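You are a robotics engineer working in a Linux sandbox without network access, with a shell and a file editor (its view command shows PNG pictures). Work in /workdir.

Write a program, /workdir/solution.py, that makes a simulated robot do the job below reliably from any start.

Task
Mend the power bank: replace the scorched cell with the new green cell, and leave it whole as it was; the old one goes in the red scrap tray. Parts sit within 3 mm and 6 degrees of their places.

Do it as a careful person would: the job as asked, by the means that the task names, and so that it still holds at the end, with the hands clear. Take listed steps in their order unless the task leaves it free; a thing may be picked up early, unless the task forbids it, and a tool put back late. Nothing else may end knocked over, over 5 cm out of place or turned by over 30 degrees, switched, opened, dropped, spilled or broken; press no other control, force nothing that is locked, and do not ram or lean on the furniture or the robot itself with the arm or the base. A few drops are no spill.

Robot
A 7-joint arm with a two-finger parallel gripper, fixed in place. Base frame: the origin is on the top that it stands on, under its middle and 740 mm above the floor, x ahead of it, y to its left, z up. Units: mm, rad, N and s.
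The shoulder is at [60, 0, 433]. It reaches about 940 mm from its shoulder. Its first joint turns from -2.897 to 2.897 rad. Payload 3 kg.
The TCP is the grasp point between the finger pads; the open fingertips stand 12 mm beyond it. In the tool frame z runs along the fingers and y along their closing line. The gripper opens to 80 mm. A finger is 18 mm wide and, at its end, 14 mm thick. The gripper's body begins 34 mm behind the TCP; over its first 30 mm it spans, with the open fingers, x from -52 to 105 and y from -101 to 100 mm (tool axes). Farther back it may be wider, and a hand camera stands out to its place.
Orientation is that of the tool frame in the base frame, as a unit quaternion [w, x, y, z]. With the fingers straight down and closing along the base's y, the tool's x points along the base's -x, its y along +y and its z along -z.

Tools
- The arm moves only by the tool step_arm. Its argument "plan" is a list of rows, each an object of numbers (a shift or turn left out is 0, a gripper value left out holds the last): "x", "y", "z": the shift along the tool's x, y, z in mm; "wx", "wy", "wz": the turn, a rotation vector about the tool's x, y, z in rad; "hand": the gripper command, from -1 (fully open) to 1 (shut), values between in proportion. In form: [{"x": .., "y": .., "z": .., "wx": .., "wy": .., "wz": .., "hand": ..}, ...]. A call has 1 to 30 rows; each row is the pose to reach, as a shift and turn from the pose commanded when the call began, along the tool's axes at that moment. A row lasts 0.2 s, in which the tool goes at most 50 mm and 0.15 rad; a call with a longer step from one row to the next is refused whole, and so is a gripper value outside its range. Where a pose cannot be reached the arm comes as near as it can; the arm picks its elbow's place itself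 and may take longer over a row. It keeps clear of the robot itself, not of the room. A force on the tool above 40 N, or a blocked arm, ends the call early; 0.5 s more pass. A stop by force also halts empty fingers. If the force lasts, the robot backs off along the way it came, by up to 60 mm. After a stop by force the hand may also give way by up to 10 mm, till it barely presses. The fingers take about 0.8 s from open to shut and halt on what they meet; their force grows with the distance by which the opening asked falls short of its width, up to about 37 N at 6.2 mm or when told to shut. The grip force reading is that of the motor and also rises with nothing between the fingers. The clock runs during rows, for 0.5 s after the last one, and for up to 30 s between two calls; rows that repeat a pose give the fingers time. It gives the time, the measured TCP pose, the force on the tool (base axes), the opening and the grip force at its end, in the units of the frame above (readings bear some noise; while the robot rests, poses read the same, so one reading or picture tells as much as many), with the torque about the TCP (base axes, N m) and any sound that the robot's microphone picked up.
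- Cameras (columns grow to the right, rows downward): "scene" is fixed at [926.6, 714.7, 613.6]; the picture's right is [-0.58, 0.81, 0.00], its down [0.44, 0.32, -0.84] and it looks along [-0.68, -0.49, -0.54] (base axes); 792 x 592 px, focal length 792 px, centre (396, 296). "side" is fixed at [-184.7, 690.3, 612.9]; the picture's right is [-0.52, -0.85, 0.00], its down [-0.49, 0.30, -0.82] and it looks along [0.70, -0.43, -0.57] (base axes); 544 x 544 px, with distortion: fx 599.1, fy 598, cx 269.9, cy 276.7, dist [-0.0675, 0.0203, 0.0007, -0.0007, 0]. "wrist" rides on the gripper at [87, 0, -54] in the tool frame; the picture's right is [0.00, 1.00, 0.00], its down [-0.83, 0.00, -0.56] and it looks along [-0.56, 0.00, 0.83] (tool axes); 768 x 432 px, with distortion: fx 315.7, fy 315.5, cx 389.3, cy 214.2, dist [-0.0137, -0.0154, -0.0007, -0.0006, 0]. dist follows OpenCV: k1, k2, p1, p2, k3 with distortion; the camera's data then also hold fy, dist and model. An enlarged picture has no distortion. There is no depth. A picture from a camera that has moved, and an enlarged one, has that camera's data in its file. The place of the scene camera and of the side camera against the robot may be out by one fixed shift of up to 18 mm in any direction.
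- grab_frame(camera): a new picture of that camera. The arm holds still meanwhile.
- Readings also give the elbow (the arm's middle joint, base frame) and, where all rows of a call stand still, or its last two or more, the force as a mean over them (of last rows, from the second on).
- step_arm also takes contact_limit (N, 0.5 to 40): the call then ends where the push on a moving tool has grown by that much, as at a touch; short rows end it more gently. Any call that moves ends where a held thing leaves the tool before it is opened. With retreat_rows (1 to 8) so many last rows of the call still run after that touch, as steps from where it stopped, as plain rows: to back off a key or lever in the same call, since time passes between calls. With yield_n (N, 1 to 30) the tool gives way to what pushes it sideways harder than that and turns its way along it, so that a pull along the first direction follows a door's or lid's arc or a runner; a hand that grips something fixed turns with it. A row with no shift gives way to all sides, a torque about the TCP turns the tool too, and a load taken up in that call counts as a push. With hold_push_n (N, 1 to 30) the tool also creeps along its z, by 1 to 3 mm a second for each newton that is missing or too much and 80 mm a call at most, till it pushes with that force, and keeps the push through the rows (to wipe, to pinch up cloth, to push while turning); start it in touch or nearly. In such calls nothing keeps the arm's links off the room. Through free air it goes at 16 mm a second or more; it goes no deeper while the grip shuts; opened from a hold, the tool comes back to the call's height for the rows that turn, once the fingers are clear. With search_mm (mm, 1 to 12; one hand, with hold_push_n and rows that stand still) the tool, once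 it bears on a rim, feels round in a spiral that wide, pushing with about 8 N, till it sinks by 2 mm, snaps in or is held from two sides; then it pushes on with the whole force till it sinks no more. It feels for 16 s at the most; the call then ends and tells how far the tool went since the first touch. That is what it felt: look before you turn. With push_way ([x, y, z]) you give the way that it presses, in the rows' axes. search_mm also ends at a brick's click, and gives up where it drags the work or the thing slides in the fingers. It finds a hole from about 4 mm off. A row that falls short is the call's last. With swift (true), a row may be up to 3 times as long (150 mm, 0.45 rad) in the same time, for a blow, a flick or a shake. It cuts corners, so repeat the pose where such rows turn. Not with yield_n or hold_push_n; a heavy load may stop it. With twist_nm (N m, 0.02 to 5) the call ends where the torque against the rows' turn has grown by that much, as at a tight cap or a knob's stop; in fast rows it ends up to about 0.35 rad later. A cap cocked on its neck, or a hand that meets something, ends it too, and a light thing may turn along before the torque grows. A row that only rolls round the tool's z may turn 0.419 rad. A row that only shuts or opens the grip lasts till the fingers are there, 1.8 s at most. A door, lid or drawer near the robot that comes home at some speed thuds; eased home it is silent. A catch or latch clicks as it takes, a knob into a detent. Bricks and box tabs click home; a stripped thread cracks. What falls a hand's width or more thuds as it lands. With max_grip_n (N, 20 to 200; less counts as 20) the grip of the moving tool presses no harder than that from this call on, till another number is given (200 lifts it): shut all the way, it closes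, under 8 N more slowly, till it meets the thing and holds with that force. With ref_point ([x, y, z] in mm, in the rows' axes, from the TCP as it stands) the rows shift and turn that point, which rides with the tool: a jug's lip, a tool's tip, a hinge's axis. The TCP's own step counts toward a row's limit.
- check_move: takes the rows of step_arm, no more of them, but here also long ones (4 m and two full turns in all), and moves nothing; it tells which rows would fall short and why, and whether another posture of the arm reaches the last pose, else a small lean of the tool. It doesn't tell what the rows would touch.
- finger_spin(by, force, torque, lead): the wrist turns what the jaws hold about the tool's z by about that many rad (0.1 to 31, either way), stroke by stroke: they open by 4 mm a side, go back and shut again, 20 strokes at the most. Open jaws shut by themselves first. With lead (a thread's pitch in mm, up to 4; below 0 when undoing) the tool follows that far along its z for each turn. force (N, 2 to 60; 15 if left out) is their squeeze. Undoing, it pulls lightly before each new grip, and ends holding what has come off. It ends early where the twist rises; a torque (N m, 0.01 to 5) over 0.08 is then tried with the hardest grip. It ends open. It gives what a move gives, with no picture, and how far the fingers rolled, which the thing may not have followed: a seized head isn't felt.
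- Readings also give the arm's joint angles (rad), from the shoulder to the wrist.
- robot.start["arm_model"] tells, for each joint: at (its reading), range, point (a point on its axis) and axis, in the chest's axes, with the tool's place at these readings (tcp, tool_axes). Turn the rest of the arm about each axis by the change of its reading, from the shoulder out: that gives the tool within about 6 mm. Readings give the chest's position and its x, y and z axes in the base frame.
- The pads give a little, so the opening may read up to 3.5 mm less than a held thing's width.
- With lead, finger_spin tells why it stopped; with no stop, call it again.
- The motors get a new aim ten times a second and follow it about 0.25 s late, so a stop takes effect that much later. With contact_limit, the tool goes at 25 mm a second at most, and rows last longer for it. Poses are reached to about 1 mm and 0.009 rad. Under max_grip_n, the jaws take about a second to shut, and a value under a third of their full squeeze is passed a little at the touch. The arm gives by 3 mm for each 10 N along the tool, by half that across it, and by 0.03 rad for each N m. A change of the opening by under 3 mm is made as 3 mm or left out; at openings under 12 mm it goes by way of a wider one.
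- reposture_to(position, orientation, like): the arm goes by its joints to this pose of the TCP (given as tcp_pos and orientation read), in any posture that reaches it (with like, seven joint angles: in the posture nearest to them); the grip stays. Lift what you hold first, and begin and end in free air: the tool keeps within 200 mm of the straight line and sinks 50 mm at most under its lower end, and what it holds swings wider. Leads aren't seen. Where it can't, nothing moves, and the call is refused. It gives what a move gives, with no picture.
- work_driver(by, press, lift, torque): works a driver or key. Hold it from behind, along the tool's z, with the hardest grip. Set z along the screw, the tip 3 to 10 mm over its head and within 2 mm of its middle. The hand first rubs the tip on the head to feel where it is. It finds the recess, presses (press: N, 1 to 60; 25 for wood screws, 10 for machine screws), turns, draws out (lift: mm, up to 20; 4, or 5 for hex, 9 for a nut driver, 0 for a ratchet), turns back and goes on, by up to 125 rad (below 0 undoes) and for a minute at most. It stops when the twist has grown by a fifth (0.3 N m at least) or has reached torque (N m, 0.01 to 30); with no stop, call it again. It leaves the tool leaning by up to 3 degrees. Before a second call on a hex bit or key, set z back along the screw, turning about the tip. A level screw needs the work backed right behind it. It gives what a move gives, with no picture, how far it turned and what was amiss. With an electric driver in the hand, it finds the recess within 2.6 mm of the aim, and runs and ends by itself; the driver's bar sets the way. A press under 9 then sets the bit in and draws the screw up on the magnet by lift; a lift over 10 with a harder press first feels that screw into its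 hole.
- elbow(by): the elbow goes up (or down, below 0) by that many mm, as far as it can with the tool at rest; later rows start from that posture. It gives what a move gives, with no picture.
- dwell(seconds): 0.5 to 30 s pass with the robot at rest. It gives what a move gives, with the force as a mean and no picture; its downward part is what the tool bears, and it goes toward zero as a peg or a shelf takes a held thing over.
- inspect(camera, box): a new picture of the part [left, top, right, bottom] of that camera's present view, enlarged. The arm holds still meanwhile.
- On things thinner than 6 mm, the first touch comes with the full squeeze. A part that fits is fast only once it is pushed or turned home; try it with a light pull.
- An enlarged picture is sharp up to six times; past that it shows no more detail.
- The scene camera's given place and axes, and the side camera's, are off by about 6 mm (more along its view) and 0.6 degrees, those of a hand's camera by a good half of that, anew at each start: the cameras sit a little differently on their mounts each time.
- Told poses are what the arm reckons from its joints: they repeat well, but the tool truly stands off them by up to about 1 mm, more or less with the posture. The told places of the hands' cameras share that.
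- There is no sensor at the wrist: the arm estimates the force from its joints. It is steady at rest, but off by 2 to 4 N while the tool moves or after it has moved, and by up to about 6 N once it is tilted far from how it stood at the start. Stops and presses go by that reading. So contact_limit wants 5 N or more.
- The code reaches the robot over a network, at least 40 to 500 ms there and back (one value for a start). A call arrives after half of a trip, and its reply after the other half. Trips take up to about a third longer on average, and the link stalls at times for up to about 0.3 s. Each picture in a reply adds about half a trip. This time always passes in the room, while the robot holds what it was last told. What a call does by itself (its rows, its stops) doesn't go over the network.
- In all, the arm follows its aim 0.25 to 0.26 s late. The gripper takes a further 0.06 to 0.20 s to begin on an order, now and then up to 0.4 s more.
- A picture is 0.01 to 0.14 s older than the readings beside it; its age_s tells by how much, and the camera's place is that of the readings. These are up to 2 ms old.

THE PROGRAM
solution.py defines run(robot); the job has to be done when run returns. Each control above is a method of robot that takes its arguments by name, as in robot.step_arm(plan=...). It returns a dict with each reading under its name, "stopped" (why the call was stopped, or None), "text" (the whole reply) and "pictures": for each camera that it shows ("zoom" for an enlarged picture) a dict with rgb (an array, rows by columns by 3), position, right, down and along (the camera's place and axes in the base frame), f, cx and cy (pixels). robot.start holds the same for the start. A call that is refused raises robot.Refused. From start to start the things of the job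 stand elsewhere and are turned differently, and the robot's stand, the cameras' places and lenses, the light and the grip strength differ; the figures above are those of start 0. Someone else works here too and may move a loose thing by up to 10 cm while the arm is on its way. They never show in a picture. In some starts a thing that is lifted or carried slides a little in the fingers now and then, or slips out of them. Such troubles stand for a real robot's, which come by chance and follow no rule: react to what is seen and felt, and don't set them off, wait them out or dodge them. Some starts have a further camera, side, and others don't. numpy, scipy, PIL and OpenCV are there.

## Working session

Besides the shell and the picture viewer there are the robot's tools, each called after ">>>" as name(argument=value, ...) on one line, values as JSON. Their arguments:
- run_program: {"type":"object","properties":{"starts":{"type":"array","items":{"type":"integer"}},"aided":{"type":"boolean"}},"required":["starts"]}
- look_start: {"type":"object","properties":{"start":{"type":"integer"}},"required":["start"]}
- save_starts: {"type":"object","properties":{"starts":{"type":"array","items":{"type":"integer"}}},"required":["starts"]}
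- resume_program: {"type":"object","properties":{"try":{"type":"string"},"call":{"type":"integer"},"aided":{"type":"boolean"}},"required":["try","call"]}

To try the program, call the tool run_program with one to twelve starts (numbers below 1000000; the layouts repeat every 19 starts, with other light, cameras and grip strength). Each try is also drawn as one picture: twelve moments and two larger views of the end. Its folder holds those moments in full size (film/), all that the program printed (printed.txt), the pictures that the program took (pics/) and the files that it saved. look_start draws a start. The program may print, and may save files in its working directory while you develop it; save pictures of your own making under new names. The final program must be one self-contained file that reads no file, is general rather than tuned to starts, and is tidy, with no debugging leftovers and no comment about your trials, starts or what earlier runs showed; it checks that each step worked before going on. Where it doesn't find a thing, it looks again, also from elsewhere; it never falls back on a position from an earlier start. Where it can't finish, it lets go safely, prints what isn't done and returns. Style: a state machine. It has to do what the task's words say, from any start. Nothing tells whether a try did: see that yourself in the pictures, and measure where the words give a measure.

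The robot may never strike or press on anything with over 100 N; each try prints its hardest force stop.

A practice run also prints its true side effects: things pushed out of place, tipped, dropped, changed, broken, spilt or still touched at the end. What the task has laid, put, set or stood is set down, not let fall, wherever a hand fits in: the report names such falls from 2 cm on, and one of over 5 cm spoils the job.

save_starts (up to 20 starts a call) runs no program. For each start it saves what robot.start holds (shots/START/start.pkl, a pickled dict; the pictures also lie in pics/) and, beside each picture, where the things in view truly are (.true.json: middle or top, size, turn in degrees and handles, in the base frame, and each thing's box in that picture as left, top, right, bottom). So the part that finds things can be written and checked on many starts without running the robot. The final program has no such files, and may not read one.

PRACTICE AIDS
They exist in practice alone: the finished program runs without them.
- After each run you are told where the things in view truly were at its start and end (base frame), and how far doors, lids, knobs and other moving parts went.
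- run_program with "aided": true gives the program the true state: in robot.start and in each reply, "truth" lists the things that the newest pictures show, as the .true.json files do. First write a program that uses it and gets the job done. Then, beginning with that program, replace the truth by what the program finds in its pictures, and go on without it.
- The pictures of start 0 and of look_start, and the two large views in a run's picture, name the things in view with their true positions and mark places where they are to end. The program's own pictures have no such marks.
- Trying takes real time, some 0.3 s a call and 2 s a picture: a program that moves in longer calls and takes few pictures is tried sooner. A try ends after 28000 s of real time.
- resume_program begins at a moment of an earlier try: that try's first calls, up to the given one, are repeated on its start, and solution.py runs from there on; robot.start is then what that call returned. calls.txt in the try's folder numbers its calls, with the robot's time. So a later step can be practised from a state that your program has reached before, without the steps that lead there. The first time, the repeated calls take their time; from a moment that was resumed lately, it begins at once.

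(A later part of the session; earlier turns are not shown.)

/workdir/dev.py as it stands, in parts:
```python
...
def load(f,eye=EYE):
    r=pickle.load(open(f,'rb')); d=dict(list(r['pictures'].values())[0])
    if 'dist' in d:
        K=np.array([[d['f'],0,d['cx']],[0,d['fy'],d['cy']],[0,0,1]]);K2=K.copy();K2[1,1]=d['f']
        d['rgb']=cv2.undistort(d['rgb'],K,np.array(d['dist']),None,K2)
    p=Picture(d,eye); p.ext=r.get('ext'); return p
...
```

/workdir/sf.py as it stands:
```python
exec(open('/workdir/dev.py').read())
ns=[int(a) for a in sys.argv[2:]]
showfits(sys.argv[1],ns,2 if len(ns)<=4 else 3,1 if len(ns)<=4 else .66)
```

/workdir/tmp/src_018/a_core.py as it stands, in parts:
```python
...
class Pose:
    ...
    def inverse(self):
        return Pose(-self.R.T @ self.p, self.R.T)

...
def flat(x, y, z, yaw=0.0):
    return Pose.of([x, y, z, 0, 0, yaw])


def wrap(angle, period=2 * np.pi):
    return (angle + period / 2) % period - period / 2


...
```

>>> run_program(starts=[3,4,5,6,7,8,9,10,11,12,13,14], aided=true)

```text
start 3: the program ran to its end; ended at 244 s after 138 calls; force stops 0; side effects: none; picture: runs/020_start3/film.png
truly, at the start (base frame, mm): green cell middle [580.0, 143.0, 15.0], turned 89.0 degrees; power bank lid middle [475.0, 180.0, 49.0], turned -180.0 degrees; red scrap tray top [290.0, 265.0, 10.0], turned -180.0 degrees; power bank leaflet middle [499.0, -126.0, 133.0], turned 174.0 degrees; clamped power bank middle [475.0, 180.0, 29.0], turned -180.0 degrees; blue job board middle [475.0, 165.0, 9.0], turned -180.0 degrees
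truly, at the end (base frame, mm): green cell middle [491.0, 165.0, 45.0], turned 180.0 degrees; green cell middle [580.0, 144.0, 15.0], turned 90.0 degrees; cell strap middle [691.0, 160.0, 14.0], turned -180.0 degrees; power bank lid middle [645.0, 265.0, 20.0], turned 180.0 degrees; scorched cell middle [289.0, 267.0, 19.0], turned -180.0 degrees; red scrap tray top [290.0, 265.0, 10.0], turned -180.0 degrees; clamped power bank middle [475.0, 180.0, 29.0], turned 180.0 degrees; blue job board middle [475.0, 165.0, 9.0], turned -180.0 degrees; power bank leaflet middle [499.0, -126.0, 133.0], turned 174.0 degrees; scrap tray middle [290.0, 265.0, 19.0], turned -180.0 degrees
While putting in the new cell: there is no place for the new cell.
While putting in the new cell: there is no place for the new cell.
While putting in the new cell: there is no place for the new cell.
While putting in the new cell: there is no place for the new cell.
While putting in the new cell: there is no place for the new cell.
While putting in the new cell: there is no place for the new cell.
While putting in the new cell: there is no place for the new cell.
While putting in the new cell: there is no place for the new cell.
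While putting in the new cell: there is no place for the new cell.
While putting in the new cell: there is no place for the new cell.
Not done: putting in the new cell; putting the strap back; putting the lid back; checking the result

start 4: the program ran to its end; ended at 310 s after 239 calls; force stops 0; side effects: none; picture: runs/020_start4/film.png
truly, at the start (base frame, mm): green cell middle [303.0, -61.0, 15.0], turned 24.0 degrees; power bank lid middle [499.0, -173.0, 49.0], turned 135.0 degrees; red scrap tray top [428.0, 18.0, 10.0], turned 135.0 degrees; scrap tray middle [428.0, 18.0, 19.0], turned 135.0 degrees; clamped power bank middle [499.0, -173.0, 29.0], turned 135.0 degrees
truly, at the end (base frame, mm): green cell middle [521.0, -173.0, 45.0], turned 135.0 degrees; power bank lid middle [499.0, -173.0, 49.0], turned 135.0 degrees; scorched cell middle [427.0, 21.0, 19.0], turned 135.0 degrees; red scrap tray top [428.0, 18.0, 10.0], turned 135.0 degrees; clamped power bank middle [499.0, -173.0, 29.0], turned 135.0 degrees; blue job board middle [488.0, -184.0, 9.0], turned 135.0 degrees; scrap tray middle [428.0, 18.0, 19.0], turned 135.0 degrees; power bank leaflet middle [279.0, -404.0, 133.0], turned 129.0 degrees
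The power bank is mended and the scorched cell is in the scrap tray.

start 5: the program ran to its end; ended at 235 s after 217 calls; force stops 0; side effects: none; picture: runs/020_start5/film.png
truly, at the start (base frame, mm): green cell middle [241.0, 280.0, 15.0], turned 134.0 degrees; power bank lid middle [475.0, 280.0, 49.0], turned -180.0 degrees; red scrap tray top [290.0, 365.0, 10.0], turned -180.0 degrees; clamped power bank middle [475.0, 280.0, 29.0], turned -180.0 degrees; blue job board middle [475.0, 265.0, 9.0], turned -180.0 degrees; scrap tray middle [290.0, 365.0, 19.0], turned -180.0 degrees
truly, at the end (base frame, mm): green cell middle [492.0, 295.0, 45.0], turned 180.0 degrees; power bank lid middle [475.0, 280.0, 49.0], turned -180.0 degrees; scorched cell middle [290.0, 365.0, 19.0], turned -180.0 degrees; red scrap tray top [290.0, 365.0, 10.0], turned 180.0 degrees; clamped power bank middle [475.0, 280.0, 29.0], turned 180.0 degrees; blue job board middle [475.0, 265.0, 9.0], turned -180.0 degrees; scrap tray middle [290.0, 365.0, 19.0], turned 180.0 degrees; power bank leaflet middle [585.0, -38.0, 133.0], turned 172.0 degrees
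The power bank is mended and the scorched cell is in the scrap tray.

start 6: the program ran to its end; ended at 348 s after 243 calls; force stops 0; side effects: none; picture: runs/020_start6/film.png
truly, at the start (base frame, mm): green cell middle [278.0, 209.0, 15.0], turned 162.0 degrees; power bank lid middle [475.0, 280.0, 49.0], turned -180.0 degrees; red scrap tray top [290.0, 365.0, 10.0], turned -180.0 degrees; clamped power bank middle [475.0, 280.0, 29.0], turned -180.0 degrees; blue job board middle [475.0, 265.0, 9.0], turned -180.0 degrees; scrap tray middle [290.0, 365.0, 19.0], turned -180.0 degrees; power bank leaflet middle [515.0, -20.0, 133.0], turned -180.0 degrees
truly, at the end (base frame, mm): green cell middle [491.0, 295.0, 45.0], turned 180.0 degrees; power bank lid middle [475.0, 280.0, 49.0], turned 180.0 degrees; scorched cell middle [289.0, 365.0, 19.0], turned -180.0 degrees; red scrap tray top [290.0, 365.0, 10.0], turned 180.0 degrees; clamped power bank middle [475.0, 280.0, 29.0], turned 180.0 degrees; blue job board middle [475.0, 265.0, 9.0], turned 180.0 degrees; scrap tray middle [290.0, 365.0, 19.0], turned 180.0 degrees; power bank leaflet middle [515.0, -20.0, 133.0], turned -180.0 degrees
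The power bank is mended and the scorched cell is in the scrap tray.

start 7: the program ran to its end; ended at 262 s after 279 calls; force stops 0; side effects: none; picture: runs/020_start7/film.png
truly, at the start (base frame, mm): green cell middle [253.0, -23.0, 15.0], turned 83.0 degrees; power bank lid middle [463.0, -138.0, 49.0], turned 135.0 degrees; red scrap tray top [392.0, 53.0, 10.0], turned 135.0 degrees; scrap tray middle [392.0, 53.0, 19.0], turned 135.0 degrees
truly, at the end (base frame, mm): green cell middle [464.0, -160.0, 45.0], turned 135.0 degrees; green cell middle [254.0, -22.0, 15.0], turned 83.0 degrees; cell strap middle [559.0, -347.0, 14.0], turned 135.0 degrees; power bank lid middle [601.0, -241.0, 20.0], turned 135.0 degrees; scorched cell middle [391.0, 53.0, 19.0], turned 135.0 degrees; red scrap tray top [392.0, 53.0, 10.0], turned 135.0 degrees; scrap tray middle [392.0, 53.0, 19.0], turned 135.0 degrees; blue job board middle [453.0, -148.0, 9.0], turned 135.0 degrees; clamped power bank middle [463.0, -138.0, 29.0], turned 135.0 degrees; power bank leaflet middle [199.0, -325.0, 133.0], turned 139.0 degrees
While putting in the new cell: there is no place for the new cell.
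While putting in the new cell: there is no place for the new cell.
While putting in the new cell: there is no place for the new cell.
While putting in the new cell: there is no place for the new cell.
While putting in the new cell: there is no place for the new cell.
While putting in the new cell: there is no place for the new cell.
While putting in the new cell: there is no place for the new cell.
While putting in the new cell: there is no place for the new cell.
While putting in the new cell: there is no place for the new cell.
While putting in the new cell: there is no place for the new cell.
Not done: putting in the new cell; putting the strap back; putting the lid back; checking the result

start 8: the program ran to its end; ended at 246 s after 207 calls; force stops 0; side effects: none; picture: runs/020_start8/film.png
truly, at the start (base frame, mm): green cell middle [248.0, 211.0, 15.0], turned 42.0 degrees; power bank lid middle [475.0, 280.0, 49.0], turned -180.0 degrees; red scrap tray top [290.0, 365.0, 10.0], turned -180.0 degrees; clamped power bank middle [475.0, 280.0, 29.0], turned -180.0 degrees; blue job board middle [475.0, 265.0, 9.0], turned -180.0 degrees; power bank leaflet middle [456.0, -24.0, 133.0], turned -175.0 degrees; scrap tray middle [290.0, 365.0, 19.0], turned -180.0 degrees
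truly, at the end (base frame, mm): green cell middle [491.0, 264.0, 45.0], turned -180.0 degrees; green cell middle [492.0, 295.0, 45.0], turned 180.0 degrees; cell strap middle [684.0, 149.0, 14.0], turned -174.0 degrees; power bank lid middle [645.0, 305.0, 20.0], turned -180.0 degrees; scorched cell middle [289.0, 366.0, 19.0], turned -180.0 degrees; red scrap tray top [290.0, 365.0, 10.0], turned -180.0 degrees; clamped power bank middle [475.0, 280.0, 29.0], turned 180.0 degrees; blue job board middle [475.0, 265.0, 9.0], turned -180.0 degrees; power bank leaflet middle [456.0, -24.0, 133.0], turned -175.0 degrees
While putting the strap back: the strap is not where it was expected.
While putting the strap back: there is no way to grip the strap.
While putting the strap back: there is no way to grip the strap.
While putting the strap back: there is no way to grip the strap.
While putting the strap back: there is no way to grip the strap.
While putting the strap back: there is no way to grip the strap.
While putting the strap back: there is no way to grip the strap.
While putting the strap back: there is no way to grip the strap.
While putting the strap back: there is no way to grip the strap.
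While putting the strap back: there is no way to grip the strap.
Not done: putting the strap back; putting the lid back; checking the result

start 9: the program ran to its end; ended at 248 s after 221 calls; force stops 0; side effects: none; picture: runs/020_start9/film.png
truly, at the start (base frame, mm): green cell middle [373.0, 320.0, 15.0], turned -88.0 degrees; power bank lid middle [475.0, 280.0, 49.0], turned -180.0 degrees; red scrap tray top [240.0, 288.0, 10.0], turned -87.0 degrees; clamped power bank middle [475.0, 280.0, 29.0], turned -180.0 degrees; blue job board middle [475.0, 265.0, 9.0], turned -180.0 degrees; scrap tray middle [240.0, 288.0, 19.0], turned -87.0 degrees; power bank leaflet middle [446.0, -37.0, 133.0], turned -172.0 degrees
truly, at the end (base frame, mm): green cell middle [491.0, 264.0, 45.0], turned 180.0 degrees; green cell middle [491.0, 295.0, 45.0], turned 180.0 degrees; cell strap middle [678.0, 174.0, 14.0], turned -172.0 degrees; power bank lid middle [645.0, 305.0, 20.0], turned 180.0 degrees; scorched cell middle [243.0, 288.0, 19.0], turned -86.0 degrees; red scrap tray top [240.0, 288.0, 10.0], turned -87.0 degrees; clamped power bank middle [475.0, 280.0, 29.0], turned -180.0 degrees; blue job board middle [475.0, 265.0, 9.0], turned -180.0 degrees; power bank leaflet middle [446.0, -37.0, 133.0], turned -172.0 degrees
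While putting the strap back: there is no way to grip the strap.
While putting the strap back: there is no way to grip the strap.
While putting the strap back: there is no way to grip the strap.
While putting the strap back: there is no way to grip the strap.
While putting the strap back: there is no way to grip the strap.
While putting the strap back: there is no way to grip the strap.
While putting the strap back: there is no way to grip the strap.
While putting the strap back: there is no way to grip the strap.
While putting the strap back: there is no way to grip the strap.
While putting the strap back: there is no way to grip the strap.
Not done: putting the strap back; putting the lid back; checking the result

start 10: the program ran to its end; ended at 269 s after 224 calls; force stops 0; side effects: none; picture: runs/020_start10/film.png
truly, at the start (base frame, mm): green cell middle [247.0, 254.0, 15.0], turned 16.0 degrees; power bank lid middle [475.0, 280.0, 49.0], turned -180.0 degrees; red scrap tray top [290.0, 365.0, 10.0], turned -180.0 degrees; power bank leaflet middle [539.0, -22.0, 133.0], turned -175.0 degrees; clamped power bank middle [475.0, 280.0, 29.0], turned -180.0 degrees; blue job board middle [475.0, 265.0, 9.0], turned -180.0 degrees; scrap tray middle [290.0, 365.0, 19.0], turned -180.0 degrees
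truly, at the end (base frame, mm): green cell middle [491.0, 295.0, 45.0], turned 180.0 degrees; power bank lid middle [475.0, 280.0, 49.0], turned 180.0 degrees; scorched cell middle [290.0, 366.0, 19.0], turned 180.0 degrees; red scrap tray top [290.0, 365.0, 10.0], turned -180.0 degrees; clamped power bank middle [475.0, 280.0, 29.0], turned -180.0 degrees; blue job board middle [475.0, 265.0, 9.0], turned -180.0 degrees; scrap tray middle [290.0, 365.0, 19.0], turned -180.0 degrees; power bank leaflet middle [539.0, -22.0, 133.0], turned -175.0 degrees
The power bank is mended and the scorched cell is in the scrap tray.

start 11: the program ran to its end; ended at 217 s after 216 calls; force stops 0; side effects: none; picture: runs/020_start11/film.png
truly, at the start (base frame, mm): green cell middle [242.0, 267.0, 15.0], turned -51.0 degrees; power bank lid middle [475.0, 280.0, 49.0], turned -180.0 degrees; red scrap tray top [290.0, 365.0, 10.0], turned -180.0 degrees; power bank leaflet middle [441.0, -34.0, 133.0], turned 178.0 degrees; clamped power bank middle [475.0, 280.0, 29.0], turned -180.0 degrees; blue job board middle [475.0, 265.0, 9.0], turned -180.0 degrees; scrap tray middle [290.0, 365.0, 19.0], turned -180.0 degrees
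truly, at the end (base frame, mm): green cell middle [491.0, 295.0, 45.0], turned -180.0 degrees; power bank lid middle [475.0, 280.0, 49.0], turned -180.0 degrees; scorched cell middle [290.0, 363.0, 19.0], turned -180.0 degrees; red scrap tray top [290.0, 365.0, 10.0], turned 180.0 degrees; clamped power bank middle [475.0, 280.0, 29.0], turned -180.0 degrees; blue job board middle [475.0, 265.0, 9.0], turned -180.0 degrees; scrap tray middle [290.0, 365.0, 19.0], turned 180.0 degrees; power bank leaflet middle [441.0, -34.0, 133.0], turned 178.0 degrees
The power bank is mended and the scorched cell is in the scrap tray.

start 12: the program ran to its end; ended at 308 s after 307 calls; force stops 0; side effects: none; picture: runs/020_start12/film.png
truly, at the start (base frame, mm): green cell middle [187.0, 266.0, 15.0], turned -28.0 degrees; power bank lid middle [425.0, 280.0, 49.0], turned -180.0 degrees; red scrap tray top [240.0, 365.0, 10.0], turned -180.0 degrees; scrap tray middle [240.0, 365.0, 19.0], turned -180.0 degrees; clamped power bank middle [425.0, 280.0, 29.0], turned -180.0 degrees; blue job board middle [425.0, 265.0, 9.0], turned -180.0 degrees
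truly, at the end (base frame, mm): green cell middle [441.0, 295.0, 45.0], turned 180.0 degrees; power bank lid middle [425.0, 280.0, 49.0], turned 180.0 degrees; scorched cell middle [240.0, 361.0, 19.0], turned -180.0 degrees; red scrap tray top [240.0, 365.0, 10.0], turned -180.0 degrees; clamped power bank middle [425.0, 280.0, 29.0], turned 180.0 degrees; blue job board middle [425.0, 265.0, 9.0], turned 180.0 degrees; scrap tray middle [240.0, 365.0, 19.0], turned -180.0 degrees; power bank leaflet middle [505.0, -23.0, 133.0], turned 175.0 degrees
The power bank is mended and the scorched cell is in the scrap tray.

start 13: the program ran to its end; ended at 314 s after 256 calls; force stops 0; side effects: none; picture: runs/020_start13/film.png
truly, at the start (base frame, mm): green cell middle [259.0, 257.0, 15.0], turned -98.0 degrees; power bank lid middle [475.0, 280.0, 49.0], turned -180.0 degrees; red scrap tray top [290.0, 365.0, 10.0], turned -180.0 degrees; scrap tray middle [290.0, 365.0, 19.0], turned -180.0 degrees; clamped power bank middle [475.0, 280.0, 29.0], turned -180.0 degrees; blue job board middle [475.0, 265.0, 9.0], turned -180.0 degrees
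truly, at the end (base frame, mm): green cell middle [492.0, 295.0, 45.0], turned 180.0 degrees; power bank lid middle [475.0, 280.0, 49.0], turned -180.0 degrees; scorched cell middle [291.0, 364.0, 19.0], turned -180.0 degrees; red scrap tray top [290.0, 365.0, 10.0], turned 180.0 degrees; clamped power bank middle [475.0, 280.0, 29.0], turned 180.0 degrees; blue job board middle [475.0, 265.0, 9.0], turned 180.0 degrees; scrap tray middle [290.0, 365.0, 19.0], turned 180.0 degrees; power bank leaflet middle [488.0, -27.0, 133.0], turned 174.0 degrees
The power bank is mended and the scorched cell is in the scrap tray.

start 14: the program ran to its end; ended at 228 s after 214 calls; force stops 0; side effects: none; picture: runs/020_start14/film.png
truly, at the start (base frame, mm): green cell middle [244.0, 615.0, 15.0], turned 120.0 degrees; power bank lid middle [230.0, 375.0, 49.0], turned 90.0 degrees; red scrap tray top [315.0, 560.0, 10.0], turned 90.0 degrees; power bank leaflet middle [-64.0, 483.0, 133.0], turned 93.0 degrees; clamped power bank middle [230.0, 375.0, 29.0], turned 90.0 degrees; blue job board middle [215.0, 375.0, 9.0], turned 90.0 degrees; scrap tray middle [315.0, 560.0, 19.0], turned 90.0 degrees
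truly, at the end (base frame, mm): green cell middle [245.0, 359.0, 45.0], turned 90.0 degrees; power bank lid middle [230.0, 375.0, 49.0], turned 90.0 degrees; scorched cell middle [313.0, 559.0, 19.0], turned 90.0 degrees; red scrap tray top [315.0, 560.0, 10.0], turned 90.0 degrees; clamped power bank middle [230.0, 375.0, 29.0], turned 90.0 degrees; blue job board middle [215.0, 375.0, 9.0], turned 90.0 degrees; scrap tray middle [315.0, 560.0, 19.0], turned 90.0 degrees; power bank leaflet middle [-64.0, 483.0, 133.0], turned 93.0 degrees
The power bank is mended and the scorched cell is in the scrap tray.
```

```bash
cd /workdir && cat > tmp/t6.py <<'EOF'
exec(open('/workdir/dev.py').read())
import os
for s in list(range(19))+[19,20,21,22,38,39,100,101,102]:
    T={}
    for f in glob.glob(f'/workdir/shots/{s}/**/*.true.json',recursive=True):
        t=json.load(open(f)); t=t if isinstance(t,list) else t.get('things',t)
        for x in t: T[x['name']]=x
    if not T: continue
    lid=T['power bank lid']; Bk=flat(*lid['centre'][:2],0,np.radians(lid['yaw']-180))
    def loc(n):
        if n not in T: return None
        x=T[n]; return (Bk.inverse@np.array(x.get('centre') or x.get('top'))).round()[:2].tolist(), round(np.degrees(wrap(np.radians(x['yaw']-lid['yaw'])))), 
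    print(s,lid['centre'][:2],lid['yaw'],'cell',loc('green cell'),'tray',loc('scrap tray'),'leaf',loc('power bank leaflet'),T.get('power bank leaflet',{}).get('size'), [n for n in T if n not in('green cell','scrap tray','power bank leaflet','power bank lid','red scrap tray','clamped power bank','blue job board')])
print(T.get('power bank leaflet'))
EOF
python3 tmp/t6.py; python3 sf.py 020_start8 28 ; grep -v "   step" runs/020_start8/log.txt | awk '/FIT_STRAP/{c++} c>=1' | cut -c1-150| head -24
```

```text
0 [475.0, 280.0] -180.0 cell ([-240.0, 2.0], -7) tray ([-185.0, 85.0], 0) leaf None None []
1 [499.0, -173.0] 135.0 cell ([-233.0, -58.0], 63) tray ([-185.0, 85.0], 0) leaf None None []
2 [425.0, 280.0] -180.0 cell ([-211.0, -13.0], 95) tray ([-185.0, 85.0], 0) leaf ([-24.0, -307.0], -8) [420.0, 193.0, 265.0] []
3 [475.0, 180.0] -180.0 cell ([105.0, -37.0], -91) tray None leaf ([24.0, -306.0], -6) [420.0, 193.0, 265.0] []
4 [499.0, -173.0] 135.0 cell ([-218.0, -59.0], -111) tray ([-185.0, 85.0], 0) leaf None None []
5 [475.0, 280.0] -180.0 cell ([-234.0, 0.0], -46) tray ([-185.0, 85.0], 0) leaf None None []
6 [475.0, 280.0] -180.0 cell ([-197.0, -71.0], -18) tray ([-185.0, 85.0], 0) leaf ([40.0, -300.0], 0) [420.0, 193.0, 265.0] []
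7 [463.0, -138.0] 135.0 cell ([-230.0, -67.0], -52) tray ([-185.0, 85.0], 0) leaf None None []
8 [475.0, 280.0] -180.0 cell ([-227.0, -69.0], -138) tray ([-185.0, 85.0], 0) leaf ([-19.0, -304.0], 5) [420.0, 193.0, 265.0] []
9 [475.0, 280.0] -180.0 cell ([-102.0, 40.0], 92) tray ([-235.0, 8.0], 93) leaf ([-29.0, -317.0], 8) [420.0, 193.0, 265.0] []
10 [475.0, 280.0] -180.0 cell ([-228.0, -26.0], -164) tray ([-185.0, 85.0], 0) leaf ([64.0, -302.0], 5) [420.0, 193.0, 265.0] []
11 [475.0, 280.0] -180.0 cell ([-233.0, -13.0], 129) tray ([-185.0, 85.0], 0) leaf ([-34.0, -314.0], -2) [420.0, 193.0, 265.0] []
12 [425.0, 280.0] -180.0 cell ([-238.0, -14.0], 152) tray ([-185.0, 85.0], 0) leaf None None []
13 [475.0, 280.0] -180.0 cell ([-216.0, -23.0], 82) tray ([-185.0, 85.0], 0) leaf None None []
14 [230.0, 375.0] 90.0 cell ([-240.0, 14.0], 30) tray ([-185.0, 85.0], 0) leaf ([-108.0, -294.0], 3) [420.0, 193.0, 265.0] []
15 [475.0, 280.0] -180.0 cell ([-225.0, -37.0], 155) tray None leaf ([-97.0, -304.0], -6) [420.0, 193.0, 265.0] []
16 [463.0, -138.0] 135.0 cell ([-235.0, -49.0], 103) tray ([-185.0, 85.0], 0) leaf ([-27.0, -300.0], 1) [420.0, 193.0, 265.0] []
17 [425.0, 280.0] -180.0 cell ([-222.0, -6.0], 153) tray ([-185.0, 85.0], 0) leaf None None []
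18 [475.0, 280.0] -180.0 cell ([4.0, 111.0], 109) tray ([-185.0, 85.0], 0) leaf ([-68.0, -318.0], -2) [420.0, 193.0, 265.0] []
19 [475.0, 280.0] -180.0 cell ([-240.0, 2.0], -7) tray None leaf ([-78.0, -307.0], -9) [420.0, 193.0, 265.0] []
20 [499.0, -173.0] 135.0 cell ([-233.0, -59.0], 63) tray ([-185.0, 85.0], 0) leaf ([59.0, -300.0], -6) [420.0, 193.0, 265.0] []
21 [425.0, 280.0] -180.0 cell ([-211.0, -13.0], 95) tray ([-185.0, 85.0], 0) leaf ([-24.0, -307.0], -8) [420.0, 193.0, 265.0] []
22 [475.0, 180.0] -180.0 cell ([105.0, -37.0], -91) tray ([-185.0, 85.0], 0) leaf None None []
38 [475.0, 280.0] -180.0 cell ([-240.0, 2.0], -7) tray ([-185.0, 85.0], 0) leaf None None []
101 [475.0, 280.0] -180.0 cell ([-197.0, -71.0], -18) tray ([-185.0, 85.0], 0) leaf None None []
102 [463.0, -138.0] 135.0 cell ([-230.0, -67.0], -52) tray ([-185.0, 85.0], 0) leaf None None []
None
[151] FIT_STRAP
[151]  find strap
[152]    check would fall short: row 2 (row 2: the arm is stretched; short by 8.0 mm and 0.017 rad; no clear posture reaches the last pose from here; 
[153]    check would fall short: row 2 (row 2: the arm is stretched; short by 8.0 mm and 0.017 rad; no clear posture reaches the last pose from here; 
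[154]    check would fall short: row 2 (row 2: the arm is stretched; short by 10.0 mm and 0.035 rad; no clear posture reaches the last pose from here;
[155]    check would fall short: row 2 (row 2: the arm is stretched; short by 10.0 mm and 0.035 rad; no clear posture reaches the last pose from here;
[158]   fit orange [158] [215.91, -80.16, 21.73, -0.07, 0.33, -0.01] sup 1.00
[158]  take strap
[158]  approach strap
[160]   grip [0.   0.   3.6  0.   3.14 0.  ] (47.0, 60)
[160]  confirm strap
[161]    TRUTH {'green cell': ([492.0, 295.0, 45.0], 180.0, 16), 'cell strap': ([684.0, 149.0, 14.0], -174.0, 0)}
[161]   fit orange [161] [215.91, -80.16, 21.7, 0.0, 0.0, -0.01] sup 0.00
[161] SETBACK the strap is not where it was expected
[161]  back_off
[162] FIT_STRAP
[162]  find strap
[163]    check would fall short: row 1 (row 1: the arm is stretched; short by 3.0 mm and 0.035 rad; no clear posture reaches the last pose from here; 
[164]    check would fall short: row 1 (row 1: the arm is stretched; short by 3.0 mm and 0.035 rad; no clear posture reaches the last pose from here; 
[165]    check would fall short: row 2 (row 2: the arm is stretched; short by 4.0 mm and 0.052 rad; no clear posture reaches the last pose from here; 
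[166]    check would fall short: row 2 (row 2: the arm is stretched; short by 4.0 mm and 0.052 rad; no clear posture reaches the last pose from here; 
[169]   fit orange [169] [215.91, -80.16, 21.73, -0.07, 0.33, -0.01] sup 0.00
[170]   fit orange [170] [208.59, -130.95, 20.63, -0.48, -1.6, 5.65] sup 1.00
[170]   fit orange [170] [207.85, -123.57, 20.44, 0.5, -2.46, 6.1] sup 0.62Traceback (most recent call last):
  File "/workdir/sf.py", line 3, in <module>
    showfits(sys.argv[1],ns,2 if len(ns)<=4 else 3,1 if len(ns)<=4 else .66)
    ~~~~~~~~^^^^^^^^^^^^^^^^^^^^^^^^^^^^^^^^^^^^^^^^^^^^^^^^^^^^^^^^^^^^^^^^
  File "<string>", line 51, in showfits
  File "<string>", line 45, in runpic
ValueError: 28 is not in list
```

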